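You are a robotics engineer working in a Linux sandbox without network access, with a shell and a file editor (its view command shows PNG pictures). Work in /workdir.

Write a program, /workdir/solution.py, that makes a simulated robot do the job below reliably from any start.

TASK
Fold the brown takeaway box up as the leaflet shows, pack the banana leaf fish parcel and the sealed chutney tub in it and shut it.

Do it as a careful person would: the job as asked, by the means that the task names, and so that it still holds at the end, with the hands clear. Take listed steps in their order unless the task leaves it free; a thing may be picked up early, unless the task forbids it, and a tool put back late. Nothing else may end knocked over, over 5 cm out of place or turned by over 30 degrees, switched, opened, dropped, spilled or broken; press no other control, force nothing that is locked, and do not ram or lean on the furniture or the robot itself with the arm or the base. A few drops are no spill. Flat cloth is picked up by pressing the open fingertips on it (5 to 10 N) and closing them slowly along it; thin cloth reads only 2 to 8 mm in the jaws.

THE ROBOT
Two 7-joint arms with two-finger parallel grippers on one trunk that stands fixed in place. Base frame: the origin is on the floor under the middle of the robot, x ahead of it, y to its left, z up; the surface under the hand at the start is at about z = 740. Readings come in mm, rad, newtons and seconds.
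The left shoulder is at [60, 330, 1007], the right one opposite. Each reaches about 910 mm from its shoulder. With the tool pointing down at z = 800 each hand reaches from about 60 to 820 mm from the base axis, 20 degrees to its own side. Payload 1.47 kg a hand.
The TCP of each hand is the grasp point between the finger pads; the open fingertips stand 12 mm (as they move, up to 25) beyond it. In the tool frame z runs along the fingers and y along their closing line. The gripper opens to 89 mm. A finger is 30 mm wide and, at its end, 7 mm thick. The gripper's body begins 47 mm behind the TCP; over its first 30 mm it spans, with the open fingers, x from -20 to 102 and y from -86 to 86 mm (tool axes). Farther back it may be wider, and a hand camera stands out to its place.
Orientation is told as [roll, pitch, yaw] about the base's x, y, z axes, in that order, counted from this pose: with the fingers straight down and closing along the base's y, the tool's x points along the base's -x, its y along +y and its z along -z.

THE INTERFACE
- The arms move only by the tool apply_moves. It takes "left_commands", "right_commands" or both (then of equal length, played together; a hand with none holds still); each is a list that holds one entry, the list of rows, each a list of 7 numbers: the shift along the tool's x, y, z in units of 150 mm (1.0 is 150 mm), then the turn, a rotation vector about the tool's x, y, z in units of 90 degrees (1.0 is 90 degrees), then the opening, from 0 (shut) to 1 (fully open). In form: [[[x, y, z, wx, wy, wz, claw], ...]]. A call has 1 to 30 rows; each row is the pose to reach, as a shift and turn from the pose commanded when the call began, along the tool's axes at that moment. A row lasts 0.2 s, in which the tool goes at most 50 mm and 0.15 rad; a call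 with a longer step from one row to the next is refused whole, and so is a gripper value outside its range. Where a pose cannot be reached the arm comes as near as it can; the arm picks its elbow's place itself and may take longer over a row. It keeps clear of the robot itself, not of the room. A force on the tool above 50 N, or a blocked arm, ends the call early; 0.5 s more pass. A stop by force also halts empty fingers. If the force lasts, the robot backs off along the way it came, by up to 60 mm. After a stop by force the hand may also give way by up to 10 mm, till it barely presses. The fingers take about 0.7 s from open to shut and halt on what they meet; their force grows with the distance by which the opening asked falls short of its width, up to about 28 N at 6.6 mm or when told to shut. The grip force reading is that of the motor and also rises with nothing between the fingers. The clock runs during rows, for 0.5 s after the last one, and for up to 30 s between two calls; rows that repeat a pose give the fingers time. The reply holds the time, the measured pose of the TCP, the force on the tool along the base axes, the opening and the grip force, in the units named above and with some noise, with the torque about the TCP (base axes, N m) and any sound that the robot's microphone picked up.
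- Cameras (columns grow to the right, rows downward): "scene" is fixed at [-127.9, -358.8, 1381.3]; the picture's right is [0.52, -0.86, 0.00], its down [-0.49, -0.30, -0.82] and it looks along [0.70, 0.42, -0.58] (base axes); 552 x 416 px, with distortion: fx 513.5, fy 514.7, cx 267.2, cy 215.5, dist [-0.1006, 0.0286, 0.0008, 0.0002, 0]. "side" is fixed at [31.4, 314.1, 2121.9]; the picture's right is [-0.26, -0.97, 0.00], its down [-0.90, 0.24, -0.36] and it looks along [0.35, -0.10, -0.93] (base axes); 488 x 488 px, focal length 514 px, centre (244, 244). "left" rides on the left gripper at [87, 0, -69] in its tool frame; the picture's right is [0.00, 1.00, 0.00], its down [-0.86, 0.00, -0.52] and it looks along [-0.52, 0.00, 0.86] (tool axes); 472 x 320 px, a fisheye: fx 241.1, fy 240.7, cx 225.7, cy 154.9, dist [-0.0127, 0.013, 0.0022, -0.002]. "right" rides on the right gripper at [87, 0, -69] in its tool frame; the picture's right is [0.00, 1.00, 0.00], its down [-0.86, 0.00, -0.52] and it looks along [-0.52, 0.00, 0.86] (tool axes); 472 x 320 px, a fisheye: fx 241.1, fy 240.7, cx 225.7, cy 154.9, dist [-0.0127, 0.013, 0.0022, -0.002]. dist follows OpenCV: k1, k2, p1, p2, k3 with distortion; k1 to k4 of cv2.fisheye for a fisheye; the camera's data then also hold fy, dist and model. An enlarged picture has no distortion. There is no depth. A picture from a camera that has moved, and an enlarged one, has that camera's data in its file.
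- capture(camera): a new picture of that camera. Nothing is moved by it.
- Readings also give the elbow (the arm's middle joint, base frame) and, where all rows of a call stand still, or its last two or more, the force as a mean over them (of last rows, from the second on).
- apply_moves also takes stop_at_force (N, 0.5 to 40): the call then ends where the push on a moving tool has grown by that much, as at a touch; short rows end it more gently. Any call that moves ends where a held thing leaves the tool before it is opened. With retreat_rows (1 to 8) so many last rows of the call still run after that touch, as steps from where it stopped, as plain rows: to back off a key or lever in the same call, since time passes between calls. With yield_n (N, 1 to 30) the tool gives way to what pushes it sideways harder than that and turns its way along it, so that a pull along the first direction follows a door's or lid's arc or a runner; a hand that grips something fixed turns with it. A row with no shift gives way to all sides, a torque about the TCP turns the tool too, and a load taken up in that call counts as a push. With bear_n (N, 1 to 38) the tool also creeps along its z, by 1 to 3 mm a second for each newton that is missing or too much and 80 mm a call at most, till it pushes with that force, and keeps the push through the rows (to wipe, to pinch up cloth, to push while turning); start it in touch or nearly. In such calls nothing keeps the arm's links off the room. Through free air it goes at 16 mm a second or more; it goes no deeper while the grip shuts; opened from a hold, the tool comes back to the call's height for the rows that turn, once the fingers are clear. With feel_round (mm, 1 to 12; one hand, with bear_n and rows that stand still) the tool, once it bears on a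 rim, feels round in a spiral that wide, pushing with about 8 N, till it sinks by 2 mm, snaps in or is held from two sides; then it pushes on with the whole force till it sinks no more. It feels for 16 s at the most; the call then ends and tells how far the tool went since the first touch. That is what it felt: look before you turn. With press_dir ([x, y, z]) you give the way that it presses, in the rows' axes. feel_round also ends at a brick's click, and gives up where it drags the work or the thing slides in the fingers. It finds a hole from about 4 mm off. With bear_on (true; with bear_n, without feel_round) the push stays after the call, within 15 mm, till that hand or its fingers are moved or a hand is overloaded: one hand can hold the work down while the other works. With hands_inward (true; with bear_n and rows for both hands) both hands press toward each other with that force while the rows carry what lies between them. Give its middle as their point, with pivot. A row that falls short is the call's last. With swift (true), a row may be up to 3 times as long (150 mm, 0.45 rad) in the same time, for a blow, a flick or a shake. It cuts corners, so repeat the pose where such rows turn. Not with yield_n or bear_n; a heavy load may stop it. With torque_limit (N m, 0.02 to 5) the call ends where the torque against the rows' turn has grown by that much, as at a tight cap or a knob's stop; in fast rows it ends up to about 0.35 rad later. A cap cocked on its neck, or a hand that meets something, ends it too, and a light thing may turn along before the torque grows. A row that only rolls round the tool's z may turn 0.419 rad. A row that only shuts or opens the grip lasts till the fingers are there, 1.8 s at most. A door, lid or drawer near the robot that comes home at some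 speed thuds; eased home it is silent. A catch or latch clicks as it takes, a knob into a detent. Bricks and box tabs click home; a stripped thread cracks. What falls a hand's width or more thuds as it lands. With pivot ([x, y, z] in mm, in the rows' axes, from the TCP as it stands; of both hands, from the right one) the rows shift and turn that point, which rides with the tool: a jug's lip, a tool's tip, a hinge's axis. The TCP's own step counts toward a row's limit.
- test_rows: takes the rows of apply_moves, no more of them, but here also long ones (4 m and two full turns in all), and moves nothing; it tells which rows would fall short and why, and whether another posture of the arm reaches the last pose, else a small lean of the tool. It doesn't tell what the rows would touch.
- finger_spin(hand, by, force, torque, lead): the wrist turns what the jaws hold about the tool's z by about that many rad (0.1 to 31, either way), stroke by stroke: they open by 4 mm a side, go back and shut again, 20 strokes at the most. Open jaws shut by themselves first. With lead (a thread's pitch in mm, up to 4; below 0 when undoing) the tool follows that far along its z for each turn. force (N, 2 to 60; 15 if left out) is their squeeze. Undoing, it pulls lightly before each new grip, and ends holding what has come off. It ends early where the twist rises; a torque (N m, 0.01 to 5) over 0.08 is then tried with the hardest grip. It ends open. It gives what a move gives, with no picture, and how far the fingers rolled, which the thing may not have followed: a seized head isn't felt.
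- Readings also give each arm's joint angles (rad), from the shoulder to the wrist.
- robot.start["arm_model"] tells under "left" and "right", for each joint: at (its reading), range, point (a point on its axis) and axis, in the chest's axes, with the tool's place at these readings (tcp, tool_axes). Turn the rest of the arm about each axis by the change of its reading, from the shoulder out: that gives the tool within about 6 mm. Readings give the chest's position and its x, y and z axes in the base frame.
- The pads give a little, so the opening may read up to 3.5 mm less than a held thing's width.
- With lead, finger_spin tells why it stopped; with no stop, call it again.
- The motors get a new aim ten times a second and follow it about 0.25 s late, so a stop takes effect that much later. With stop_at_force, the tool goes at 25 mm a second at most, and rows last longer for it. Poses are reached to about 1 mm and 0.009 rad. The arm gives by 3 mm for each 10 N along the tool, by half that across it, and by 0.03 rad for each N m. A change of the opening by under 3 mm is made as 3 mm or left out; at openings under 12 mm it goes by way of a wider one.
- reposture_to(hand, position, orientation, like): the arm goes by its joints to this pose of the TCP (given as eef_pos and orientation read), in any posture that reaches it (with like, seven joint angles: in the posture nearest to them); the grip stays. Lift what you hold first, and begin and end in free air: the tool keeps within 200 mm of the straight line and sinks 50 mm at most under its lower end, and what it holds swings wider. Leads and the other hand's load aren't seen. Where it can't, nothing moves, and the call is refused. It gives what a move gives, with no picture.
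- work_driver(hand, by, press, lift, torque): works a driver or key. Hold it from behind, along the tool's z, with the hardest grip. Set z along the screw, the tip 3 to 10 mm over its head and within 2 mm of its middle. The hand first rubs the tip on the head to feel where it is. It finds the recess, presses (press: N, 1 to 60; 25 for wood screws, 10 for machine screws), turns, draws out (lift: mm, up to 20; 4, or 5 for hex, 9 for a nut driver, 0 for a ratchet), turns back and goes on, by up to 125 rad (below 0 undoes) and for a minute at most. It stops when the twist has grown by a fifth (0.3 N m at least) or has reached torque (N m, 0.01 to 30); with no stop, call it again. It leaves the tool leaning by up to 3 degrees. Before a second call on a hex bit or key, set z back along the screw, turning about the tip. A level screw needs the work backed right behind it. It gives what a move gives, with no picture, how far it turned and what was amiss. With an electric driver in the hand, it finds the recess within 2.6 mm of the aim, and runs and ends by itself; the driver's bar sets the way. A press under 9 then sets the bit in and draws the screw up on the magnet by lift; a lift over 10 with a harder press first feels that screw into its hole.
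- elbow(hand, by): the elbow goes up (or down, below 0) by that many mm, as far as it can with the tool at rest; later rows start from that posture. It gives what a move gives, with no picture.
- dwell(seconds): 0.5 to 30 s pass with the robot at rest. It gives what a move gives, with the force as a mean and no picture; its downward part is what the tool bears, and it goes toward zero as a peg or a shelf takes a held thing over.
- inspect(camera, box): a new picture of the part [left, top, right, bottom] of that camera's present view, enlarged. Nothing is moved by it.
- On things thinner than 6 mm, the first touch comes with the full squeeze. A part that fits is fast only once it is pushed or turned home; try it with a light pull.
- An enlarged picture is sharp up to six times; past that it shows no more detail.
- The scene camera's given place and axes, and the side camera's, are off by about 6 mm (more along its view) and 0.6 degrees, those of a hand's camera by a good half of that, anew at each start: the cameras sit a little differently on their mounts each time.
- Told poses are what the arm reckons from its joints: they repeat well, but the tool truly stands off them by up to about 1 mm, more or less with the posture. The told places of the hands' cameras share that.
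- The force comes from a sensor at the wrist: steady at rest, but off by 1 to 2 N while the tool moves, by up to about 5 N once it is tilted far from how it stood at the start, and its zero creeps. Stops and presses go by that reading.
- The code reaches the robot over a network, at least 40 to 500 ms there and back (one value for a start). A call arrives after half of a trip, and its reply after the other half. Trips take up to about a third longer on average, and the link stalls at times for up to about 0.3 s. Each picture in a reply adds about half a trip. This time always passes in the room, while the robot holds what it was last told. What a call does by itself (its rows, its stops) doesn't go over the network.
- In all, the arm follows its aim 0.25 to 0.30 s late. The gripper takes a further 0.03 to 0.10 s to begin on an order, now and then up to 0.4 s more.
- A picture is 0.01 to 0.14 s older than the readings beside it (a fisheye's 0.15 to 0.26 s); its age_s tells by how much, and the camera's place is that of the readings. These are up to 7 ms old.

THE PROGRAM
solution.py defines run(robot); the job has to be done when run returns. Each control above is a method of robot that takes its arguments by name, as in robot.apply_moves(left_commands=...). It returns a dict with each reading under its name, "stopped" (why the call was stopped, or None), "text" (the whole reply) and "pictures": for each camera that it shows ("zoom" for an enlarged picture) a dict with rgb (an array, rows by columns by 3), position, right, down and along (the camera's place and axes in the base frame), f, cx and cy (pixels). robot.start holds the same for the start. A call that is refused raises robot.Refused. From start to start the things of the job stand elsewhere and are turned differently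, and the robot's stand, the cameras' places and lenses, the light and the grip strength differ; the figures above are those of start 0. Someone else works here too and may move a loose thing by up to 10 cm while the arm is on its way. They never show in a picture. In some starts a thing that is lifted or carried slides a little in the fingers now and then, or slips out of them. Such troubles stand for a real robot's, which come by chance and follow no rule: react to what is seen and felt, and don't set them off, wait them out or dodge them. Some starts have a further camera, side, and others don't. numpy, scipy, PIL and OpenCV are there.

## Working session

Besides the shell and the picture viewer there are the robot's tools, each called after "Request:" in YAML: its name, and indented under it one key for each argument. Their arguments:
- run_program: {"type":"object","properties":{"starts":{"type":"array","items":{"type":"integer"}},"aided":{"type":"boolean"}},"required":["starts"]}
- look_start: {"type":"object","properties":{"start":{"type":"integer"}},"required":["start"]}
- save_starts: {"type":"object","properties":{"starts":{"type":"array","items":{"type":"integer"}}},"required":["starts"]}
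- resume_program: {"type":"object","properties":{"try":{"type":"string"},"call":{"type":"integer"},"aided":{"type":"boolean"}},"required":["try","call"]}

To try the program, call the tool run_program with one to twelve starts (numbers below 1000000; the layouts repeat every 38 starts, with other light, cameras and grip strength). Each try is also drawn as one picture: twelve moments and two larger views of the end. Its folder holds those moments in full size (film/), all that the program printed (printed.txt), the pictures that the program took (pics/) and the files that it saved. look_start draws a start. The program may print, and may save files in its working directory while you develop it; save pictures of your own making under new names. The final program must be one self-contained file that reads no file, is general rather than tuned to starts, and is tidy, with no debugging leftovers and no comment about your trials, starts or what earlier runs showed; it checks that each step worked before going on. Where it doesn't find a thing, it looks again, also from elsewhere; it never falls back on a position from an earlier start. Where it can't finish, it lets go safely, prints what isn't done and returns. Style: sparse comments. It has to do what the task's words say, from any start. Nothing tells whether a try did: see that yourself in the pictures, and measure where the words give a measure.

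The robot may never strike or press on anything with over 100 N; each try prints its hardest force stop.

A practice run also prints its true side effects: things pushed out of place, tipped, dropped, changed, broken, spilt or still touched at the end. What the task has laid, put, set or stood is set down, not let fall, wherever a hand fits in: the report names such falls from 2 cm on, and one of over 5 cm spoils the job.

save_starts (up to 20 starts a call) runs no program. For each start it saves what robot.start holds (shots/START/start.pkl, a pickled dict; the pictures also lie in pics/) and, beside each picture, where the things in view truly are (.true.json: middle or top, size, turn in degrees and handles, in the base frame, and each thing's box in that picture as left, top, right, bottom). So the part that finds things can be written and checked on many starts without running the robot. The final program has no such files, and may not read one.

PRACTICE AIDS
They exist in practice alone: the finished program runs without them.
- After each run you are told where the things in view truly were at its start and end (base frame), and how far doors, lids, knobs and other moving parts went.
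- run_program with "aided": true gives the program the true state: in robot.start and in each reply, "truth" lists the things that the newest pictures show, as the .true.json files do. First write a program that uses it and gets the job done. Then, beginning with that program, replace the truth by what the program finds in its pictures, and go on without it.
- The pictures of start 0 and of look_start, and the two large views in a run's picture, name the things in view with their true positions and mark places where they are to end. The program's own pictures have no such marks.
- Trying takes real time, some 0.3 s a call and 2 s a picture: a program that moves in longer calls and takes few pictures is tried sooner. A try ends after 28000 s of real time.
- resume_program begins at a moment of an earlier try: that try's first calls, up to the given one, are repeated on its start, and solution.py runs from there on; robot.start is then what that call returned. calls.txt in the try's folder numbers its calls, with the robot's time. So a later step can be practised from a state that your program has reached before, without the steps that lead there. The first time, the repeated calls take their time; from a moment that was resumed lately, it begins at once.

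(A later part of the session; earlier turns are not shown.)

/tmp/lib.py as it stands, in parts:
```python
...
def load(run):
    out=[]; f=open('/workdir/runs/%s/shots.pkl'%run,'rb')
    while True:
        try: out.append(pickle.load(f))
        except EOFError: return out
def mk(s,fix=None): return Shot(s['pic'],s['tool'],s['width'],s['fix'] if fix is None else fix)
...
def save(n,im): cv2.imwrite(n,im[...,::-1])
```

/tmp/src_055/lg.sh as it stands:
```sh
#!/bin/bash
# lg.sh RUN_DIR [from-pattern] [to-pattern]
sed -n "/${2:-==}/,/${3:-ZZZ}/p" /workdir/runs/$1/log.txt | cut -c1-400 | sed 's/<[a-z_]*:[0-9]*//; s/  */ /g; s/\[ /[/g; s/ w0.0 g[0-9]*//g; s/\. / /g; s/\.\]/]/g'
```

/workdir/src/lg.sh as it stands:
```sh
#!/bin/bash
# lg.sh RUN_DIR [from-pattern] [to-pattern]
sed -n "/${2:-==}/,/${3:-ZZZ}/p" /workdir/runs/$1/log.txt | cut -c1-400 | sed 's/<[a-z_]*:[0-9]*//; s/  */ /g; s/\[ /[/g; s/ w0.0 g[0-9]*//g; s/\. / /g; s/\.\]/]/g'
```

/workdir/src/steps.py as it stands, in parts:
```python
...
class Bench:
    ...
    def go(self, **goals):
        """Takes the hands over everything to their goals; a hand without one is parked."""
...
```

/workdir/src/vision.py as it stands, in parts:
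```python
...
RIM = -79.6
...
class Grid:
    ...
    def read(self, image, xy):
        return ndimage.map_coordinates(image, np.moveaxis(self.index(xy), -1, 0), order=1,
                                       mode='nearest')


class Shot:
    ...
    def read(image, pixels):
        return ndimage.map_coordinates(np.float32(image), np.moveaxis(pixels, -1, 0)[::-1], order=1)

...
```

Request:
run_program:
  starts: [1,2,3,5,7,8,10,11]
  aided: true

```text
start 1: the program ran to its end; ended at 114 s after 47 calls; force stops 0; side effects: none; picture: runs/056_start1/film.png
truly, at the start (base frame, mm): brown takeaway box middle [475.0, 178.0, 741.0], turned -89.0 degrees; banana leaf fish parcel middle [357.0, -147.0, 758.0], turned 82.0 degrees; brown takeaway box inside top [477.0, 178.0, 743.0], turned -89.0 degrees; sealed chutney tub middle [452.0, -161.0, 760.0], turned 82.0 degrees; small steel tray middle [392.0, -152.0, 746.0], turned 82.0 degrees; brown takeaway box front wall middle [363.0, 175.0, 741.0], turned to -0.0 degrees (shut 90.0, open 0.0); brown takeaway box wall top middle [335.0, 175.0, 741.0], turned to -0.0 degrees (shut 90.0, open 0.0); brown takeaway box left front ear middle [360.0, 299.0, 741.0], turned to -0.0 degrees (shut 90.0, open 0.0); brown takeaway box left side middle [472.0, 302.0, 741.0], turned to 0.0 degrees (shut 90.0, open 0.0); brown takeaway box inner wall middle [307.0, 174.0, 741.0], turned to -0.0 degrees (shut 90.0, open 0.0); brown takeaway box right side middle [478.0, 53.0, 741.0], turned to 0.0 degrees (shut 90.0, open 0.0); brown takeaway box right front ear middle [365.0, 51.0, 741.0], turned to -0.0 degrees (shut 90.0, open 0.0); brown takeaway box back wall middle [587.0, 180.0, 741.0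], turned to -0.0 degrees (shut 90.0, open 0.0); brown takeaway box left back ear middle [584.0, 304.0, 741.0], turned to 0.0 degrees (shut 90.0, open 0.0); brown takeaway box right back ear middle [589.0, 56.0, 741.0], turned to 0.0 degrees (shut 90.0, open 0.0); yellow napkin middle [611.0, -409.0, 746.0], its own corners [[537.0, -408.0, 741.0], [434.0, -504.0, 742.0], [621.0, -347.0, 742.0], [805.0, -343.0, 749.0]], 54% lying open
truly, at the end (base frame, mm): brown takeaway box middle [475.0, 178.0, 741.0], turned -89.0 degrees; banana leaf fish parcel middle [363.0, -143.0, 758.0], turned 82.0 degrees; brown takeaway box inside top [477.0, 178.0, 743.0], turned -89.0 degrees; sealed chutney tub middle [454.0, -162.0, 760.0], turned 81.0 degrees; small steel tray middle [392.0, -152.0, 746.0], turned 82.0 degrees; brown takeaway box right side middle [478.0, 53.0, 741.0], turned to 0.0 degrees (shut 90.0, open 0.0); brown takeaway box right front ear middle [365.0, 51.0, 741.0], turned to -0.0 degrees (shut 90.0, open 0.0); brown takeaway box right back ear middle [589.0, 56.0, 741.0], turned to 0.0 degrees (shut 90.0, open 0.0); yellow napkin middle [611.0, -409.0, 746.0], its own corners [[537.0, -408.0, 741.0], [434.0, -504.0, 742.0], [621.0, -347.0, 742.0], [805.0, -343.0, 749.0]], 54% lying open; brown takeaway box left front ear middle [360.0, 299.0, 741.0], turned to -0.0 degrees (shut 90.0, open 0.0); brown takeaway box right lid wing middle [699.0, 69.0, 741.0], turned to 0.0 degrees (shut 90.0, open 0.0); brown takeaway box front wall middle [363.0, 175.0, 741.0], turned to -0.0 degrees (shut 90.0, open 0.0); brown takeaway box wall top middle [335.0, 175.0, 741.0], turned to -0.0 degrees (shut 90.0, open 0.0); brown takeaway box left side middle [472.0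, 302.0, 741.0], turned to 0.0 degrees (shut 90.0, open 0.0); brown takeaway box inner wall middle [307.0, 174.0, 741.0], turned to -0.0 degrees (shut 90.0, open 0.0); brown takeaway box back wall middle [587.0, 180.0, 741.0], turned to -0.0 degrees (shut 90.0, open 0.0)
truly, parts that move: brown takeaway box front wall turns from 90 (shut) to 0 (open) degrees: -0 at the start, -0 to -0 on the way, -0 at the end; brown takeaway box wall top turns from 90 (shut) to 0 (open) degrees: -0 at the start, -0 to -0 on the way, -0 at the end; brown takeaway box left front ear turns from 90 (shut) to 0 (open) degrees: -0 at the start, -0 to -0 on the way, -0 at the end; brown takeaway box left side turns from 90 (shut) to 0 (open) degrees: 0 at the start, 0 to 0 on the way, 0 at the end; brown takeaway box inner wall turns from 90 (shut) to 0 (open) degrees: -0 at the start, -0 to -0 on the way, -0 at the end; brown takeaway box right side turns from 90 (shut) to 0 (open) degrees: 0 at the start, 0 to 0 on the way, 0 at the end; brown takeaway box right front ear turns from 90 (shut) to 0 (open) degrees: -0 at the start, -0 to -0 on the way, -0 at the end; brown takeaway box back wall turns from 90 (shut) to 0 (open) degrees: -0 at the start, -0 to -0 on the way, -0 at the end

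start 2: the program ran to its end; ended at 106 s after 44 calls; force stops 0; side effects: none; picture: runs/056_start2/film.png
truly, at the start (base frame, mm): brown takeaway box middle [463.0, 3.0, 741.0], turned -123.0 degrees; banana leaf fish parcel middle [495.0, -282.0, 758.0], turned 59.0 degrees; brown takeaway box inside top [465.0, 2.0, 743.0], turned -123.0 degrees; sealed chutney tub middle [576.0, -332.0, 760.0], turned 59.0 degrees; small steel tray middle [525.0, -301.0, 746.0], turned 59.0 degrees; brown takeaway box right back ear middle [490.0, -162.0, 741.0], turned to 0.0 degrees (shut 90.0, open 0.0); brown takeaway box right lid wing middle [588.0, -213.0, 741.0], turned to 0.0 degrees (shut 90.0, open 0.0); brown takeaway box front wall middle [369.0, 63.0, 741.0], turned to -0.0 degrees (shut 90.0, open 0.0); brown takeaway box wall top middle [345.0, 79.0, 741.0], turned to -0.0 degrees (shut 90.0, open 0.0); brown takeaway box right side middle [396.0, -101.0, 741.0], turned to 0.0 degrees (shut 90.0, open 0.0); brown takeaway box inner wall middle [322.0, 94.0, 741.0], turned to -0.0 degrees (shut 90.0, open 0.0); brown takeaway box right front ear middle [302.0, -40.0, 741.0], turned to -0.0 degrees (shut 90.0, open 0.0); brown takeaway box left front ear middle [436.0, 168.0, 741.0], turned to -0.0 degrees (shut 90.0, open 0.0); brown takeaway box left side middle [531.0, 107.0, 741.0], turned to 0.0 degrees (shut 90.0, open 0.0); brown takeaway box lid middle [647.0, -115.0, 741.0], turned to 0.0 degrees (shut 90.0, open 0.0); brown takeaway box back wall middle [557.0, -58.0, 741.0], turned to -0.0 degrees (shut 90.0, open 0.0)
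truly, at the end (base frame, mm): brown takeaway box middle [463.0, 3.0, 741.0], turned -123.0 degrees; banana leaf fish parcel middle [494.0, -284.0, 758.0], turned 59.0 degrees; brown takeaway box inside top [465.0, 2.0, 743.0], turned -123.0 degrees; sealed chutney tub middle [576.0, -332.0, 760.0], turned 58.0 degrees; small steel tray middle [525.0, -301.0, 746.0], turned 58.0 degrees; brown takeaway box right lid wing middle [588.0, -213.0, 741.0], turned to 0.0 degrees (shut 90.0, open 0.0); brown takeaway box right back ear middle [490.0, -162.0, 741.0], turned to 0.0 degrees (shut 90.0, open 0.0); brown takeaway box lid flap middle [733.0, -170.0, 741.0], turned to 0.0 degrees (shut 90.0, open 0.0); brown takeaway box lid middle [647.0, -115.0, 741.0], turned to 0.0 degrees (shut 90.0, open 0.0); yellow napkin middle [711.0, -559.0, 746.0], its own corners [[637.0, -558.0, 741.0], [534.0, -654.0, 742.0], [721.0, -497.0, 742.0], [905.0, -493.0, 749.0]], 54% lying open; brown takeaway box back wall middle [557.0, -58.0, 741.0], turned to -0.0 degrees (shut 90.0, open 0.0); brown takeaway box right side middle [396.0, -101.0, 741.0], turned to 0.0 degrees (shut 90.0, open 0.0); brown takeaway box left lid wing middle [711.0, -21.0, 741.0], turned to 0.0 degrees (shut 90.0, open 0.0); brown takeaway box left back ear middle [624.0, 47.0, 741.0], turned to 0.0 degrees (shut 90.0, open 0.0); brown takeaway box right front ear middle [302.0, -40.0, 741.0], turned to -0.0 degrees (shut 90.0, open 0.0)
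truly, parts that move: brown takeaway box right back ear turns from 90 (shut) to 0 (open) degrees: 0 at the start, 0 to 0 on the way, 0 at the end; brown takeaway box right lid wing turns from 90 (shut) to 0 (open) degrees: 0 at the start, 0 to 0 on the way, 0 at the end; brown takeaway box front wall turns from 90 (shut) to 0 (open) degrees: -0 at the start, -0 to -0 on the way, -0 at the end; brown takeaway box wall top turns from 90 (shut) to 0 (open) degrees: -0 at the start, -0 to -0 on the way, -0 at the end; brown takeaway box right side turns from 90 (shut) to 0 (open) degrees: 0 at the start, 0 to 0 on the way, 0 at the end; brown takeaway box inner wall turns from 90 (shut) to 0 (open) degrees: -0 at the start, -0 to -0 on the way, -0 at the end; brown takeaway box right front ear turns from 90 (shut) to 0 (open) degrees: -0 at the start, -0 to -0 on the way, -0 at the end; brown takeaway box left front ear turns from 90 (shut) to 0 (open) degrees: -0 at the start, -0 to -0 on the way, -0 at the end

start 3: the program ran to its end; ended at 118 s after 48 calls; force stops 0; side effects: none; picture: runs/056_start3/film.png
truly, at the start (base frame, mm): brown takeaway box middle [420.0, 37.0, 741.0], turned -82.0 degrees; banana leaf fish parcel middle [495.0, -230.0, 758.0], turned 73.0 degrees; brown takeaway box inside top [421.0, 37.0, 743.0], turned -82.0 degrees; sealed chutney tub middle [587.0, -258.0, 760.0], turned 73.0 degrees; small steel tray middle [529.0, -241.0, 746.0], turned 73.0 degrees; brown takeaway box left side middle [402.0, 160.0, 741.0], turned to 0.0 degrees (shut 90.0, open 0.0); brown takeaway box left back ear middle [512.0, 176.0, 741.0], turned to 0.0 degrees (shut 90.0, open 0.0); brown takeaway box back wall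 middle [530.0, 53.0, 741.0], turned to -0.0 degrees (shut 90.0, open 0.0); brown takeaway box left front ear middle [290.0, 143.0, 741.0], turned to -0.0 degrees (shut 90.0, open 0.0); brown takeaway box right side middle [438.0, -86.0, 741.0], turned to 0.0 degrees (shut 90.0, open 0.0); brown takeaway box front wall middle [309.0, 21.0, 741.0], turned to -0.0 degrees (shut 90.0, open 0.0); brown takeaway box left lid wing middle [622.0, 182.0, 741.0], turned to 0.0 degrees (shut 90.0, open 0.0); brown takeaway box right front ear middle [327.0, -102.0, 741.0], turned to -0.0 degrees (shut 90.0, open 0.0); brown takeaway box wall top middle [281.0, 17.0, 741.0], turned to -0.0 degrees (shut 90.0, open 0.0); brown takeaway box lid middle [636.0, 69.0, 741.0], turned to 0.0 degrees (shut 90.0, open 0.0); brown takeaway box right back ear middle [548.0, -70.0, 741.0], turned to 0.0 degrees (shut 90.0, open 0.0)
truly, at the end (base frame, mm): brown takeaway box middle [420.0, 37.0, 741.0], turned -82.0 degrees; banana leaf fish parcel middle [498.0, -229.0, 758.0], turned 73.0 degrees; brown takeaway box inside top [421.0, 37.0, 743.0], turned -82.0 degrees; sealed chutney tub middle [588.0, -257.0, 760.0], turned 74.0 degrees; small steel tray middle [529.0, -241.0, 746.0], turned 73.0 degrees; brown takeaway box right back ear middle [548.0, -70.0, 741.0], turned to 0.0 degrees (shut 90.0, open 0.0); brown takeaway box right lid wing middle [656.0, -44.0, 741.0], turned to 0.0 degrees (shut 90.0, open 0.0); brown takeaway box right side middle [438.0, -86.0, 741.0], turned to 0.0 degrees (shut 90.0, open 0.0); yellow napkin middle [661.0, -509.0, 746.0], its own corners [[587.0, -508.0, 741.0], [484.0, -604.0, 742.0], [671.0, -447.0, 742.0], [855.0, -443.0, 749.0]],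 54% lying open; brown takeaway box right front ear middle [327.0, -102.0, 741.0], turned to -0.0 degrees (shut 90.0, open 0.0); brown takeaway box back wall middle [530.0, 53.0, 741.0], turned to -0.0 degrees (shut 90.0, open 0.0); brown takeaway box lid middle [636.0, 69.0, 741.0], turned to 0.0 degrees (shut 90.0, open 0.0); brown takeaway box lid flap middle [737.0, 83.0, 741.0], turned to 0.0 degrees (shut 90.0, open 0.0); brown takeaway box left front ear middle [290.0, 143.0, 741.0], turned to -0.0 degrees (shut 90.0, open 0.0); brown takeaway box front wall middle [309.0, 21.0, 741.0], turned to -0.0 degrees (shut 90.0, open 0.0); brown takeaway box left side middle [402.0, 160.0, 741.0], turned to 0.0 degrees (shut 90.0, open 0.0)
truly, parts that move: brown takeaway box left side turns from 90 (shut) to 0 (open) degrees: 0 at the start, 0 to 0 on the way, 0 at the end; brown takeaway box left back ear turns from 90 (shut) to 0 (open) degrees: 0 at the start, 0 to 0 on the way, 0 at the end; brown takeaway box back wall turns from 90 (shut) to 0 (open) degrees: -0 at the start, -0 to -0 on the way, -0 at the end; brown takeaway box left front ear turns from 90 (shut) to 0 (open) degrees: -0 at the start, -0 to -0 on the way, -0 at the end; brown takeaway box right side turns from 90 (shut) to 0 (open) degrees: 0 at the start, 0 to 0 on the way, 0 at the end; brown takeaway box front wall turns from 90 (shut) to 0 (open) degrees: -0 at the start, -0 to -0 on the way, -0 at the end; brown takeaway box left lid wing turns from 90 (shut) to 0 (open) degrees: 0 at the start, 0 to 0 on the way, 0 at the end; brown takeaway box right front ear turns from 90 (shut) to 0 (open) degrees: -0 at the start, -0 to -0 on the way, -0 at the end

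start 5: the program ran to its end; ended at 132 s after 48 calls; force stops 0; side effects: none; picture: runs/056_start5/film.png
truly, at the start (base frame, mm): brown takeaway box middle [488.0, 107.0, 741.0], turned -96.0 degrees; banana leaf fish parcel middle [517.0, -146.0, 758.0], turned 40.0 degrees; brown takeaway box inside top [489.0, 107.0, 743.0], turned -96.0 degrees; sealed chutney tub middle [579.0, -220.0, 760.0], turned 40.0 degrees; brown takeaway box front wall middle [377.0, 119.0, 741.0], turned to -0.0 degrees (shut 90.0, open 0.0); brown takeaway box wall top middle [348.0, 122.0, 741.0], turned to -0.0 degrees (shut 90.0, open 0.0); brown takeaway box left side middle [501.0, 231.0, 741.0], turned to 0.0 degrees (shut 90.0, open 0.0); brown takeaway box inner wall middle [321.0, 125.0, 741.0], turned to -0.0 degrees (shut 90.0, open 0.0); brown takeaway box left front ear middle [389.0, 242.0, 741.0], turned to -0.0 degrees (shut 90.0, open 0.0); brown takeaway box right side middle [475.0, -16.0, 741.0], turned to 0.0 degrees (shut 90.0, open 0.0); brown takeaway box right front ear middle [363.0, -4.0, 741.0], turned to -0.0 degrees (shut 90.0, open 0.0); brown takeaway box back wall middle [599.0, 96.0, 741.0], turned to -0.0 degrees (shut 90.0, open 0.0); small steel tray middle [540.0, -174.0, 746.0], turned 40.0 degrees; brown takeaway box left back ear middle [611.0, 219.0, 741.0], turned to 0.0 degrees (shut 90.0, open 0.0); brown takeaway box right back ear middle [586.0, -27.0, 741.0], turned to 0.0 degrees (shut 90.0, open 0.0); brown takeaway box lid middle [705.0, 85.0, 741.0], turned to 0.0 degrees (shut 90.0, open 0.0)
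truly, at the end (base frame, mm): brown takeaway box middle [488.0, 107.0, 741.0], turned -96.0 degrees; banana leaf fish parcel middle [520.0, -144.0, 758.0], turned 40.0 degrees; brown takeaway box inside top [489.0, 107.0, 743.0], turned -96.0 degrees; sealed chutney tub middle [579.0, -220.0, 760.0], turned 40.0 degrees; small steel tray middle [540.0, -174.0, 746.0], turned 40.0 degrees; brown takeaway box right back ear middle [586.0, -27.0, 741.0], turned to 0.0 degrees (shut 90.0, open 0.0); brown takeaway box right lid wing middle [696.0, -29.0, 741.0], turned to 0.0 degrees (shut 90.0, open 0.0); brown takeaway box right side middle [475.0, -16.0, 741.0], turned to 0.0 degrees (shut 90.0, open 0.0); brown takeaway box right front ear middle [363.0, -4.0, 741.0], turned to -0.0 degrees (shut 90.0, open 0.0); yellow napkin middle [711.0, -509.0, 746.0], its own corners [[637.0, -508.0, 741.0], [534.0, -604.0, 742.0], [721.0, -447.0, 742.0], [905.0, -443.0, 749.0]], 54% lying open; brown takeaway box back wall middle [599.0, 96.0, 741.0], turned to -0.0 degrees (shut 90.0, open 0.0); brown takeaway box lid middle [705.0, 85.0, 741.0], turned to 0.0 degrees (shut 90.0, open 0.0); brown takeaway box left front ear middle [389.0, 242.0, 741.0], turned to -0.0 degrees (shut 90.0, open 0.0); brown takeaway box lid flap middle [806.0, 74.0, 741.0], turned to 0.0 degrees (shut 90.0, open 0.0); brown takeaway box front wall middle [377.0, 119.0, 741.0], turned to -0.0 degrees (shut 90.0, open 0.0); brown takeaway box left side middle [501.0, 231.0, 741.0], turned to 0.0 degrees (shut 90.0, open 0.0)
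truly, parts that move: brown takeaway box front wall turns from 90 (shut) to 0 (open) degrees: -0 at the start, -0 to -0 on the way, -0 at the end; brown takeaway box wall top turns from 90 (shut) to 0 (open) degrees: -0 at the start, -0 to -0 on the way, -0 at the end; brown takeaway box left side turns from 90 (shut) to 0 (open) degrees: 0 at the start, 0 to 0 on the way, 0 at the end; brown takeaway box inner wall turns from 90 (shut) to 0 (open) degrees: -0 at the start, -0 to -0 on the way, -0 at the end; brown takeaway box left front ear turns from 90 (shut) to 0 (open) degrees: -0 at the start, -0 to -0 on the way, -0 at the end; brown takeaway box right side turns from 90 (shut) to 0 (open) degrees: 0 at the start, 0 to 0 on the way, 0 at the end; brown takeaway box right front ear turns from 90 (shut) to 0 (open) degrees: -0 at the start, -0 to -0 on the way, -0 at the end; brown takeaway box back wall turns from 90 (shut) to 0 (open) degrees: -0 at the start, -0 to -0 on the way, -0 at the end

start 7: the program ran to its end; ended at 122 s after 48 calls; force stops 0; side effects: none; picture: runs/056_start7/film.png
truly, at the start (base frame, mm): brown takeaway box middle [446.0, 189.0, 741.0], turned -92.0 degrees; banana leaf fish parcel middle [540.0, -58.0, 758.0], turned -11.0 degrees; brown takeaway box inside top [448.0, 189.0, 743.0], turned -92.0 degrees; sealed chutney tub middle [523.0, -152.0, 760.0], turned -11.0 degrees; brown takeaway box left side middle [450.0, 313.0, 741.0], turned to 0.0 degrees (shut 90.0, open 0.0); brown takeaway box front wall middle [334.0, 192.0, 741.0], turned to -0.0 degrees (shut 90.0, open 0.0); brown takeaway box back wall middle [558.0, 185.0, 741.0], turned to -0.0 degrees (shut 90.0, open 0.0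); brown takeaway box left front ear middle [337.0, 316.0, 741.0], turned to -0.0 degrees (shut 90.0, open 0.0); small steel tray middle [534.0, -93.0, 746.0], turned -11.0 degrees; brown takeaway box left back ear middle [561.0, 309.0, 741.0], turned to 0.0 degrees (shut 90.0, open 0.0); brown takeaway box wall top middle [306.0, 193.0, 741.0], turned to -0.0 degrees (shut 90.0, open 0.0); brown takeaway box inner wall middle [278.0, 194.0, 741.0], turned to -0.0 degrees (shut 90.0, open 0.0); brown takeaway box right side middle [442.0, 65.0, 741.0], turned to 0.0 degrees (shut 90.0, open 0.0); brown takeaway box right front ear middle [330.0, 68.0, 741.0], turned to -0.0 degrees (shut 90.0, open 0.0); brown takeaway box right back ear middle [554.0, 62.0, 741.0], turned to 0.0 degrees (shut 90.0, open 0.0); brown takeaway box lid middle [664.0, 182.0, 741.0], turned to 0.0 degrees (shut 90.0, open 0.0)
truly, at the end (base frame, mm): brown takeaway box middle [446.0, 189.0, 741.0], turned -92.0 degrees; banana leaf fish parcel middle [538.0, -56.0, 758.0], turned -11.0 degrees; brown takeaway box inside top [448.0, 189.0, 743.0], turned -92.0 degrees; sealed chutney tub middle [523.0, -152.0, 760.0], turned -11.0 degrees; small steel tray middle [534.0, -93.0, 746.0], turned -11.0 degrees; brown takeaway box right back ear middle [554.0, 62.0, 741.0], turned to 0.0 degrees (shut 90.0, open 0.0); brown takeaway box right side middle [442.0, 65.0, 741.0], turned to 0.0 degrees (shut 90.0, open 0.0); yellow napkin middle [661.0, -359.0, 746.0], its own corners [[587.0, -358.0, 741.0], [484.0, -454.0, 742.0], [671.0, -297.0, 742.0], [855.0, -293.0, 749.0]], 54% lying open; brown takeaway box right lid wing middle [664.0, 68.0, 741.0], turned to 0.0 degrees (shut 90.0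, open 0.0); brown takeaway box right front ear middle [330.0, 68.0, 741.0], turned to -0.0 degrees (shut 90.0, open 0.0); brown takeaway box left front ear middle [337.0, 316.0, 741.0], turned to -0.0 degrees (shut 90.0, open 0.0); brown takeaway box back wall middle [558.0, 185.0, 741.0], turned to -0.0 degrees (shut 90.0, open 0.0); brown takeaway box left side middle [450.0, 313.0, 741.0], turned to 0.0 degrees (shut 90.0, open 0.0); brown takeaway box lid middle [664.0, 182.0, 741.0], turned to 0.0 degrees (shut 90.0, open 0.0); brown takeaway box inner wall middle [278.0, 194.0, 741.0], turned to -0.0 degrees (shut 90.0, open 0.0); brown takeaway box wall top middle [306.0, 193.0, 741.0], turned to -0.0 degrees (shut 90.0, open 0.0)
truly, parts that move: brown takeaway box left side turns from 90 (shut) to 0 (open) degrees: 0 at the start, 0 to 0 on the way, 0 at the end; brown takeaway box front wall turns from 90 (shut) to 0 (open) degrees: -0 at the start, -0 to -0 on the way, -0 at the end; brown takeaway box back wall turns from 90 (shut) to 0 (open) degrees: -0 at the start, -0 to -0 on the way, -0 at the end; brown takeaway box left front ear turns from 90 (shut) to 0 (open) degrees: -0 at the start, -0 to -0 on the way, -0 at the end; brown takeaway box left back ear turns from 90 (shut) to 0 (open) degrees: 0 at the start, 0 to 0 on the way, 0 at the end; brown takeaway box wall top turns from 90 (shut) to 0 (open) degrees: -0 at the start, -0 to -0 on the way, -0 at the end; brown takeaway box inner wall turns from 90 (shut) to 0 (open) degrees: -0 at the start, -0 to -0 on the way, -0 at the end; brown takeaway box right side turns from 90 (shut) to 0 (open) degrees: 0 at the start, 0 to 0 on the way, 0 at the end

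start 8: the program ran to its end; ended at 97 s after 44 calls; force stops 0; side effects: none; picture: runs/056_start8/film.png
truly, at the start (base frame, mm): brown takeaway box middle [470.0, 100.0, 741.0], turned -83.0 degrees; banana leaf fish parcel middle [434.0, -153.0, 758.0], turned 65.0 degrees; brown takeaway box inside top [472.0, 100.0, 743.0], turned -83.0 degrees; sealed chutney tub middle [521.0, -193.0, 760.0], turned 65.0 degrees; brown takeaway box left side middle [456.0, 224.0, 741.0], turned to 0.0 degrees (shut 90.0, open 0.0); brown takeaway box left front ear middle [344.0, 210.0, 741.0], turned to -0.0 degrees (shut 90.0, open 0.0); brown takeaway box front wall middle [359.0, 87.0, 741.0], turned to -0.0 degrees (shut 90.0, open 0.0); brown takeaway box wall top middle [331.0, 84.0, 741.0], turned to -0.0 degrees (shut 90.0, open 0.0); brown takeaway box left back ear middle [566.0, 236.0, 741.0], turned to 0.0 degrees (shut 90.0, open 0.0); brown takeaway box inner wall middle [303.0, 81.0, 741.0], turned to -0.0 degrees (shut 90.0, open 0.0); brown takeaway box back wall middle [581.0, 113.0, 741.0], turned to -0.0 degrees (shut 90.0, open 0.0); brown takeaway box right side middle [485.0, -23.0, 741.0], turned to 0.0 degrees (shut 90.0, open 0.0); small steel tray middle [466.0, -168.0, 746.0], turned 65.0 degrees; brown takeaway box right front ear middle [373.0, -36.0, 741.0], turned to -0.0 degrees (shut 90.0, open 0.0); brown takeaway box right back ear middle [595.0, -10.0, 741.0], turned to 0.0 degrees (shut 90.0, open 0.0); brown takeaway box left lid wing middle [677.0, 239.0, 741.0], turned to 0.0 degrees (shut 90.0, open 0.0)
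truly, at the end (base frame, mm): brown takeaway box middle [470.0, 100.0, 741.0], turned -83.0 degrees; banana leaf fish parcel middle [433.0, -155.0, 758.0], turned 65.0 degrees; brown takeaway box inside top [472.0, 100.0, 743.0], turned -83.0 degrees; sealed chutney tub middle [521.0, -193.0, 760.0], turned 65.0 degrees; small steel tray middle [466.0, -168.0, 746.0], turned 65.0 degrees; brown takeaway box right side middle [485.0, -23.0, 741.0], turned to 0.0 degrees (shut 90.0, open 0.0); brown takeaway box right back ear middle [595.0, -10.0, 741.0], turned to 0.0 degrees (shut 90.0, open 0.0); brown takeaway box right front ear middle [373.0, -36.0, 741.0], turned to -0.0 degrees (shut 90.0, open 0.0); yellow napkin middle [611.0, -409.0, 746.0], its own corners [[537.0, -408.0, 741.0], [434.0, -504.0, 742.0], [621.0, -347.0, 742.0], [805.0, -343.0, 749.0]], 54% lying open; brown takeaway box right lid wing middle [703.0, 13.0, 741.0], turned to 0.0 degrees (shut 90.0, open 0.0); brown takeaway box back wall middle [581.0, 113.0, 741.0], turned to -0.0 degrees (shut 90.0, open 0.0); brown takeaway box front wall middle [359.0, 87.0, 741.0], turned to -0.0 degrees (shut 90.0, open 0.0); brown takeaway box wall top middle [331.0, 84.0, 741.0], turned to -0.0 degrees (shut 90.0, open 0.0); brown takeaway box inner wall middle [303.0, 81.0, 741.0], turned to -0.0 degrees (shut 90.0, open 0.0); brown takeaway box lid middle [687.0, 126.0, 741.0], turned to 0.0 degrees (shut 90.0, open 0.0); brown takeaway box left side middle [456.0, 224.0, 741.0], turned to 0.0 degrees (shut 90.0, open 0.0)
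truly, parts that move: brown takeaway box left side turns from 90 (shut) to 0 (open) degrees: 0 at the start, 0 to 0 on the way, 0 at the end; brown takeaway box left front ear turns from 90 (shut) to 0 (open) degrees: -0 at the start, -0 to -0 on the way, -0 at the end; brown takeaway box front wall turns from 90 (shut) to 0 (open) degrees: -0 at the start, -0 to -0 on the way, -0 at the end; brown takeaway box wall top turns from 90 (shut) to 0 (open) degrees: -0 at the start, -0 to -0 on the way, -0 at the end; brown takeaway box left back ear turns from 90 (shut) to 0 (open) degrees: 0 at the start, 0 to 0 on the way, 0 at the end; brown takeaway box inner wall turns from 90 (shut) to 0 (open) degrees: -0 at the start, -0 to -0 on the way, -0 at the end; brown takeaway box back wall turns from 90 (shut) to 0 (open) degrees: -0 at the start, -0 to -0 on the way, -0 at the end; brown takeaway box right side turns from 90 (shut) to 0 (open) degrees: 0 at the start, 0 to 0 on the way, 0 at the end

start 10: the program ran to its end; ended at 113 s after 43 calls; force stops 0; side effects: none; picture: runs/056_start10/film.png
truly, at the start (base frame, mm): brown takeaway box middle [454.0, 45.0, 741.0], turned -92.0 degrees; banana leaf fish parcel middle [356.0, -236.0, 758.0], turned 108.0 degrees; brown takeaway box inside top [456.0, 45.0, 743.0], turned -92.0 degrees; sealed chutney tub middle [447.0, -207.0, 760.0], turned 108.0 degrees; brown takeaway box left side middle [458.0, 169.0, 741.0], turned to 0.0 degrees (shut 90.0, open 0.0); brown takeaway box left front ear middle [346.0, 172.0, 741.0], turned to -0.0 degrees (shut 90.0, open 0.0); small steel tray middle [390.0, -225.0, 746.0], turned 108.0 degrees; brown takeaway box left back ear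 middle [569.0, 165.0, 741.0], turned to 0.0 degrees (shut 90.0, open 0.0); brown takeaway box front wall middle [342.0, 48.0, 741.0], turned to -0.0 degrees (shut 90.0, open 0.0); brown takeaway box back wall middle [566.0, 41.0, 741.0], turned to -0.0 degrees (shut 90.0, open 0.0); brown takeaway box wall top middle [314.0, 49.0, 741.0], turned to -0.0 degrees (shut 90.0, open 0.0); brown takeaway box inner wall middle [286.0, 50.0, 741.0], turned to -0.0 degrees (shut 90.0, open 0.0); brown takeaway box right side middle [450.0, -79.0, 741.0], turned to 0.0 degrees (shut 90.0, open 0.0); brown takeaway box right front ear middle [337.0, -75.0, 741.0], turned to -0.0 degrees (shut 90.0, open 0.0); brown takeaway box right back ear middle [561.0, -83.0, 741.0], turned to 0.0 degrees (shut 90.0, open 0.0); brown takeaway box left lid wing middle [679.0, 151.0, 741.0], turned to 0.0 degrees (shut 90.0, open 0.0)
truly, at the end (base frame, mm): brown takeaway box middle [454.0, 45.0, 741.0], turned -92.0 degrees; banana leaf fish parcel middle [355.0, -235.0, 758.0], turned 108.0 degrees; brown takeaway box inside top [456.0, 45.0, 743.0], turned -92.0 degrees; sealed chutney tub middle [447.0, -207.0, 760.0], turned 108.0 degrees; small steel tray middle [390.0, -225.0, 746.0], turned 108.0 degrees; brown takeaway box right side middle [450.0, -79.0, 741.0], turned to 0.0 degrees (shut 90.0, open 0.0); brown takeaway box right back ear middle [561.0, -83.0, 741.0], turned to 0.0 degrees (shut 90.0, open 0.0); brown takeaway box right front ear middle [337.0, -75.0, 741.0], turned to -0.0 degrees (shut 90.0, open 0.0); brown takeaway box right lid wing middle [672.0, -76.0, 741.0], turned to 0.0 degrees (shut 90.0, open 0.0); brown takeaway box back wall middle [566.0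, 41.0, 741.0], turned to -0.0 degrees (shut 90.0, open 0.0); brown takeaway box front wall middle [342.0, 48.0, 741.0], turned to -0.0 degrees (shut 90.0, open 0.0); brown takeaway box wall top middle [314.0, 49.0, 741.0], turned to -0.0 degrees (shut 90.0, open 0.0); brown takeaway box inner wall middle [286.0, 50.0, 741.0], turned to -0.0 degrees (shut 90.0, open 0.0); brown takeaway box lid middle [672.0, 37.0, 741.0], turned to 0.0 degrees (shut 90.0, open 0.0); brown takeaway box left side middle [458.0, 169.0, 741.0], turned to 0.0 degrees (shut 90.0, open 0.0); brown takeaway box left back ear middle [569.0, 165.0, 741.0], turned to 0.0 degrees (shut 90.0, open 0.0)
truly, parts that move: brown takeaway box left side turns from 90 (shut) to 0 (open) degrees: 0 at the start, 0 to 0 on the way, 0 at the end; brown takeaway box left front ear turns from 90 (shut) to 0 (open) degrees: -0 at the start, -0 to -0 on the way, -0 at the end; brown takeaway box left back ear turns from 90 (shut) to 0 (open) degrees: 0 at the start, 0 to 0 on the way, 0 at the end; brown takeaway box front wall turns from 90 (shut) to 0 (open) degrees: -0 at the start, -0 to -0 on the way, -0 at the end; brown takeaway box back wall turns from 90 (shut) to 0 (open) degrees: -0 at the start, -0 to -0 on the way, -0 at the end; brown takeaway box wall top turns from 90 (shut) to 0 (open) degrees: -0 at the start, -0 to -0 on the way, -0 at the end; brown takeaway box inner wall turns from 90 (shut) to 0 (open) degrees: -0 at the start, -0 to -0 on the way, -0 at the end; brown takeaway box right side turns from 90 (shut) to 0 (open) degrees: 0 at the start, 0 to 0 on the way, 0 at the end

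start 11: the program ran to its end; ended at 122 s after 48 calls; force stops 0; side effects: none; picture: runs/056_start11/film.png
truly, at the start (base frame, mm): brown takeaway box middle [502.0, 128.0, 741.0], turned -74.0 degrees; banana leaf fish parcel middle [554.0, -200.0, 758.0], turned 179.0 degrees; brown takeaway box inside top [503.0, 128.0, 743.0], turned -74.0 degrees; sealed chutney tub middle [556.0, -104.0, 760.0], turned 179.0 degrees; brown takeaway box left front ear middle [359.0, 216.0, 741.0], turned to -0.0 degrees (shut 90.0, open 0.0); brown takeaway box left side middle [467.0, 247.0, 741.0], turned to 0.0 degrees (shut 90.0, open 0.0); brown takeaway box front wall middle [394.0, 97.0, 741.0], turned to -0.0 degrees (shut 90.0, open 0.0); brown takeaway box wall top middle [367.0, 89.0, 741.0], turned to -0.0 degrees (shut 90.0, open 0.0); brown takeaway box inner wall middle [340.0, 81.0, 741.0], turned to -0.0 degrees (shut 90.0, open 0.0); small steel tray middle [555.0, -164.0, 746.0], turned 179.0 degrees; brown takeaway box left back ear middle [574.0, 278.0, 741.0], turned to 0.0 degrees (shut 90.0, open 0.0); brown takeaway box back wall middle [609.0, 159.0, 741.0], turned to -0.0 degrees (shut 90.0, open 0.0); brown takeaway box right front ear middle [428.0, -23.0, 741.0], turned to -0.0 degrees (shut 90.0, open 0.0); brown takeaway box right side middle [536.0, 8.0, 741.0], turned to 0.0 degrees (shut 90.0, open 0.0); brown takeaway box right back ear middle [643.0, 39.0, 741.0], turned to 0.0 degrees (shut 90.0, open 0.0); yellow napkin middle [661.0, -409.0, 746.0], its own corners [[587.0, -408.0, 741.0], [484.0, -504.0, 742.0], [671.0, -347.0, 742.0], [855.0, -343.0, 749.0]], 54% lying open
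truly, at the end (base frame, mm): brown takeaway box middle [502.0, 128.0, 741.0], turned -74.0 degrees; banana leaf fish parcel middle [557.0, -199.0, 758.0], turned 180.0 degrees; brown takeaway box inside top [503.0, 128.0, 743.0], turned -74.0 degrees; sealed chutney tub middle [556.0, -104.0, 760.0], turned 179.0 degrees; small steel tray middle [555.0, -164.0, 746.0], turned 179.0 degrees; brown takeaway box right side middle [536.0, 8.0, 741.0], turned to 0.0 degrees (shut 90.0, open 0.0); brown takeaway box right front ear middle [428.0, -23.0, 741.0], turned to -0.0 degrees (shut 90.0, open 0.0); brown takeaway box right back ear middle [643.0, 39.0, 741.0], turned to 0.0 degrees (shut 90.0, open 0.0); brown takeaway box front wall middle [394.0, 97.0, 741.0], turned to -0.0 degrees (shut 90.0, open 0.0); brown takeaway box right lid wing middle [746.0, 80.0, 741.0], turned to 0.0 degrees (shut 90.0, open 0.0); brown takeaway box back wall middle [609.0, 159.0, 741.0], turned to -0.0 degrees (shut 90.0, open 0.0); brown takeaway box wall top middle [367.0, 89.0, 741.0], turned to -0.0 degrees (shut 90.0, open 0.0); brown takeaway box inner wall middle [340.0, 81.0, 741.0], turned to -0.0 degrees (shut 90.0, open 0.0); yellow napkin middle [661.0, -409.0, 746.0], its own corners [[587.0, -408.0, 741.0], [484.0, -504.0, 742.0], [671.0, -347.0, 742.0], [855.0, -343.0, 749.0]], 54% lying open; brown takeaway box lid middle [711.0, 188.0, 741.0], turned to 0.0 degrees (shut 90.0, open 0.0); brown takeaway box left front ear middle [359.0, 216.0, 741.0], turned to -0.0 degrees (shut 90.0, open 0.0)
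truly, parts that move: brown takeaway box left front ear turns from 90 (shut) to 0 (open) degrees: -0 at the start, -0 to -0 on the way, -0 at the end; brown takeaway box left side turns from 90 (shut) to 0 (open) degrees: 0 at the start, 0 to 0 on the way, 0 at the end; brown takeaway box front wall turns from 90 (shut) to 0 (open) degrees: -0 at the start, -0 to -0 on the way, -0 at the end; brown takeaway box wall top turns from 90 (shut) to 0 (open) degrees: -0 at the start, -0 to -0 on the way, -0 at the end; brown takeaway box inner wall turns from 90 (shut) to 0 (open) degrees: -0 at the start, -0 to -0 on the way, -0 at the end; brown takeaway box left back ear turns from 90 (shut) to 0 (open) degrees: 0 at the start, 0 to 0 on the way, 0 at the end; brown takeaway box back wall turns from 90 (shut) to 0 (open) degrees: -0 at the start, -0 to -0 on the way, -0 at the end; brown takeaway box right front ear turns from 90 (shut) to 0 (open) degrees: -0 at the start, -0 to -0 on the way, -0 at the end
```

```bash
cd /workdir
for s in 1 2 3 5 7 8 10 11; do echo "-- $s"; src/lg.sh 056_start$s | grep 'find\|HELP\|FAIL\|grip\|!!\|refus' | sed 's/array//; s/find //' | cut -c1-130; done
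```

```text
-- 1
 parcel #2 3 [351.4 -150.3 81.6] err (([-5.6, -3.3]), 0) [357.0, -147.0, 758.0]
 parcel #3 1 [364.5 -145.4 81.6] err (([7.5, 1.6]), 0) [357.0, -147.0, 758.0]
 grip 10.5
 tub #7 3 [459 -164 0] err (([7., -3]), -82) [452.0, -161.0, 760.0]
 tub #8 1 [455 -168 0] err (([3., -7]), -82) [452.0, -161.0, 760.0]
 grip 18.8
-- 2
 parcel #2 3 [494 -278.6 58.7] err (([-1 , 3.4]), 0) [495.0, -282.0, 758.0]
 parcel #3 1 [495.6 -285.5 58.5] err (([0.6, -3.5]), -1) [495.0, -282.0, 758.0]
 grip 12.8
 tub #7 3 [577 -332 0] err (([1., 0]), -59) [576.0, -332.0, 760.0]
 tub #8 1 None err None [576.0, -332.0, 760.0]
 HELPED
 FAILED stopped in row 10 (right hand): the force on the tool changed by as much as was asked; the commanded pose now lies on the 
-- 3
 parcel #2 3 [491.1 -231.7 73.3] err (([-3.9, -1.7]), 0) [495.0, -230.0, 758.0]
 parcel #3 1 [494.9 -230.8 73.3] err (([-0.1, -0.8]), 0) [495.0, -230.0, 758.0]
 grip 12.7
 tub #7 3 [585 -258 0] err (([-2., 0]), -73) [587.0, -258.0, 760.0]
 tub #8 1 [589 -260 0] err (([2., -2]), -73) [587.0, -258.0, 760.0]
 grip 18.1
-- 5
 parcel #2 3 [519.5 -149.2 40.6] err (([2.5, -3.2]), 1) [517.0, -146.0, 758.0]
 parcel #3 1 [517.6 -141.2 40.1] err (([0.6, 4.8]), 0) [517.0, -146.0, 758.0]
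 grip 9.4
 tub #7 3 [581 -220 0] err (([2., 0]), -40) [579.0, -220.0, 760.0]
 tub #8 1 None err None [579.0, -220.0, 760.0]
 HELPED
 grip 19.7
-- 7
 parcel #2 3 [535.9 -56.8 168.7] err (([-4.1, 1.2]), 0) [540.0, -58.0, 758.0]
 parcel #3 1 [537.2 -60.4 168.7] err (([-2.8, -2.4]), 0) [540.0, -58.0, 758.0]
 grip 10.2
 tub #7 3 [521 -158 0] err (([-2., -6]), 11) [523.0, -152.0, 760.0]
 tub #8 1 None err None [523.0, -152.0, 760.0]
 HELPED
 grip 18.5
-- 8
 parcel #2 3 [434.2 -148.5 64.8] err (([0.2, 4.5]), 0) [434.0, -153.0, 758.0]
 parcel #3 1 [433.7 -155.3 64.7] err (([-0.3, -2.3]), 0) [434.0, -153.0, 758.0]
 grip 10.3
 tub #7 3 [521 -194 0] err (([0., -1]), -65) [521.0, -193.0, 760.0]
 tub #8 1 [519 -194 0] err (([-2., -1]), -65) [521.0, -193.0, 760.0]
 FAILED stopped in row 10 (right hand): the force on the tool changed by as much as was asked; the commanded pose now lies on the 
-- 10
 parcel #2 3 [349.9 -238.4 109.4] err (([-6.1, -2.4]), 1) [356.0, -236.0, 758.0]
 parcel #3 1 [357.9 -234.4 108.4] err (([1.9, 1.6]), 0) [356.0, -236.0, 758.0]
 grip 10.4
 tub #7 3 [449 -206 0] err (([2., 1]), 72) [447.0, -207.0, 760.0]
 tub #8 1 [447 -210 0] err (([0., -3]), 72) [447.0, -207.0, 760.0]
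 FAILED stopped in row 9 (right hand): the force on the tool changed by as much as was asked; the commanded pose now lies on the r
-- 11
 parcel #2 3 [547 -204 180] err (([-7., -4]), 1) [554.0, -200.0, 758.0]
 parcel #3 1 [556 -204 180] err (([2., -4]), 1) [554.0, -200.0, 758.0]
 grip 12.5
 tub #7 3 [555 -108 0] err (([-1., -4]), 1) [556.0, -104.0, 760.0]
 tub #8 1 None err None [556.0, -104.0, 760.0]
 HELPED
 grip 18.7
```

```bash
cd /workdir; for s in 2 8 10 3; do echo "-- $s"; src/lg.sh 056_start$s '== tub' | tail -9 | cut -c1-330; done
cat > /tmp/a.py <<'EOF'
exec(open('/tmp/lib.py').read())
ims=[]
for r in (1,2,3,5,7,8,10,11):
    S=load('056_start%d'%r); s=S[8]; sh=mk(s); ims.append(sh.camera['rgb'][20:280,60:400])
ims2=[load('056_start%d'%r)[9]['pic']['rgb'][20:280,60:400] for r in (2,8,10,3)]
save('/tmp/o.png',np.vstack([np.hstack(ims[:4]),np.hstack(ims[4:]),np.hstack(ims2)]))
EOF
python3 /tmp/a.py
```

```text
-- 2
 find tub #7 3 [577 -332 0] err (array([1., 0]), -59) [576.0, -332.0, 760.0]
 96 pick:1116 R[335.9 112.6 81.1] F[-0.1 0 0.2] w79.5 g0 
 find tub #8 1 None err None [576.0, -332.0, 760.0]
 HELPED
 98 pick:1121 R[334.9 112.8 51.4] F[-0.4 -0.1 0.2] w79.5 g0 
 101 pick:1122 R[335 113.1 31.6] F[-0.1 0.6 1.4] w79.5 g0 
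 FAILED stopped in row 10 (right hand): the force on the tool changed by as much as was asked; the commanded pose now lies on the row's line, as far along as the tool got
 103 back_off:1167 L[-396.4 -183.3 369.4] F[0.1 0.3 0 ] 
 106 back_off:1167 R[335.1 111.6 104.5] F[-0.3 -0.4 0 ] w88.8 g0 
-- 8
 84 pick:1111 L[-300.1 -190 299.7] F[0.1 -0.1 0.1] R[321.2 133 268.6] F[0 0 0.4] w88.8 g0 el -3(0.0,1.2) 2(0.0,0.2)
 find tub #7 3 [521 -194 0] err (array([0., -1]), -65) [521.0, -193.0, 760.0]
 88 pick:1116 R[294.5 50.3 81.8] F[0 0.2 0.3] w79.9 g0 
 find tub #8 1 [519 -194 0] err (array([-2., -1]), -65) [521.0, -193.0, 760.0]
 90 pick:1121 R[294.7 48.9 51.6] F[-0.1 -0.2 0.3] w79.9 g0 
 93 pick:1122 R[294.4 49.2 31.6] F[-0 -0.5 1.3] w80.5 g2 
 FAILED stopped in row 10 (right hand): the force on the tool changed by as much as was asked; the commanded pose now lies on the row's line, as far along as the tool got
 95 back_off:1167 L[-300.4 -190.2 369.9] F[0 0 0.3] 
 97 back_off:1167 R[294 48.7 104.8] F[-0.1 -0.1 0.4] w88.8 g0 
-- 10
 96 pick:1111 L[-355 -174.1 299.3] F[0.2 -0.1 0.2] R[265.4 148.7 268.8] F[0.1 0.4 0.2] w88.8 g0 el -4(0.0,1.2) -3(-0.0,0.2)
 find tub #7 3 [449 -206 0] err (array([2., 1]), 72) [447.0, -207.0, 760.0]
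 102 pick:1116 R[251.1 -5.3 81.8] F[0.1 0.1 0.2] w79.9 g0 
 find tub #8 1 [447 -210 0] err (array([0., -3]), 72) [447.0, -207.0, 760.0]
 104 pick:1121 R[255.7 -6.9 51.8] F[-0.2 0.3 0.3] w79.9 g0 
 107 pick:1122 R[255.6 -6.8 31.6] F[-0.2 0.2 1.7] w79.9 g0 
 FAILED stopped in row 9 (right hand): the force on the tool changed by as much as was asked; the commanded pose now lies on the row's line, as far along as the tool got
 110 back_off:1167 L[-354.8 -174.1 369.3] F[0.3 -0.3 0.1] 
 113 back_off:1167 R[255.8 -7.1 104.5] F[0.1 -0 0 ] w88.8 g0 
-- 3
 98 pick:1121 R[296.8 168.4 51.7] F[0.1 -0.2 0.2] w79.5 g0 
 101 pick:1122 R[296.8 168.6 23.5] F[0.2 -0.3 1.8] w80.0 g1 
 104 pick:1123 R[298.5 170.1 21 ] F[1.9 -0.4 8.7] w50.9 g18 
 106 pick:1125 R[297.1 168.9 83.9] F[0.1 -0 -0.7] w50.9 g18 
 109 run:1331<<module>:74 R[296.2 168.4 83.8] F[-0 -0.1 -0.9] w50.9 g18 
 grip 18.1
 112 set_down:1134 R[296.6 168.3 30.1] F[0.2 -0.3 -0.8] w50.9 g19 
 115 set_down:1134 R[297 168.4 21 ] F[0.1 -0.4 0.1] w50.9 g18 
 118 set_down:1137 R[297.1 168.3 104.1] F[0.1 -0.2 -0.9] w66.4 g0 
```

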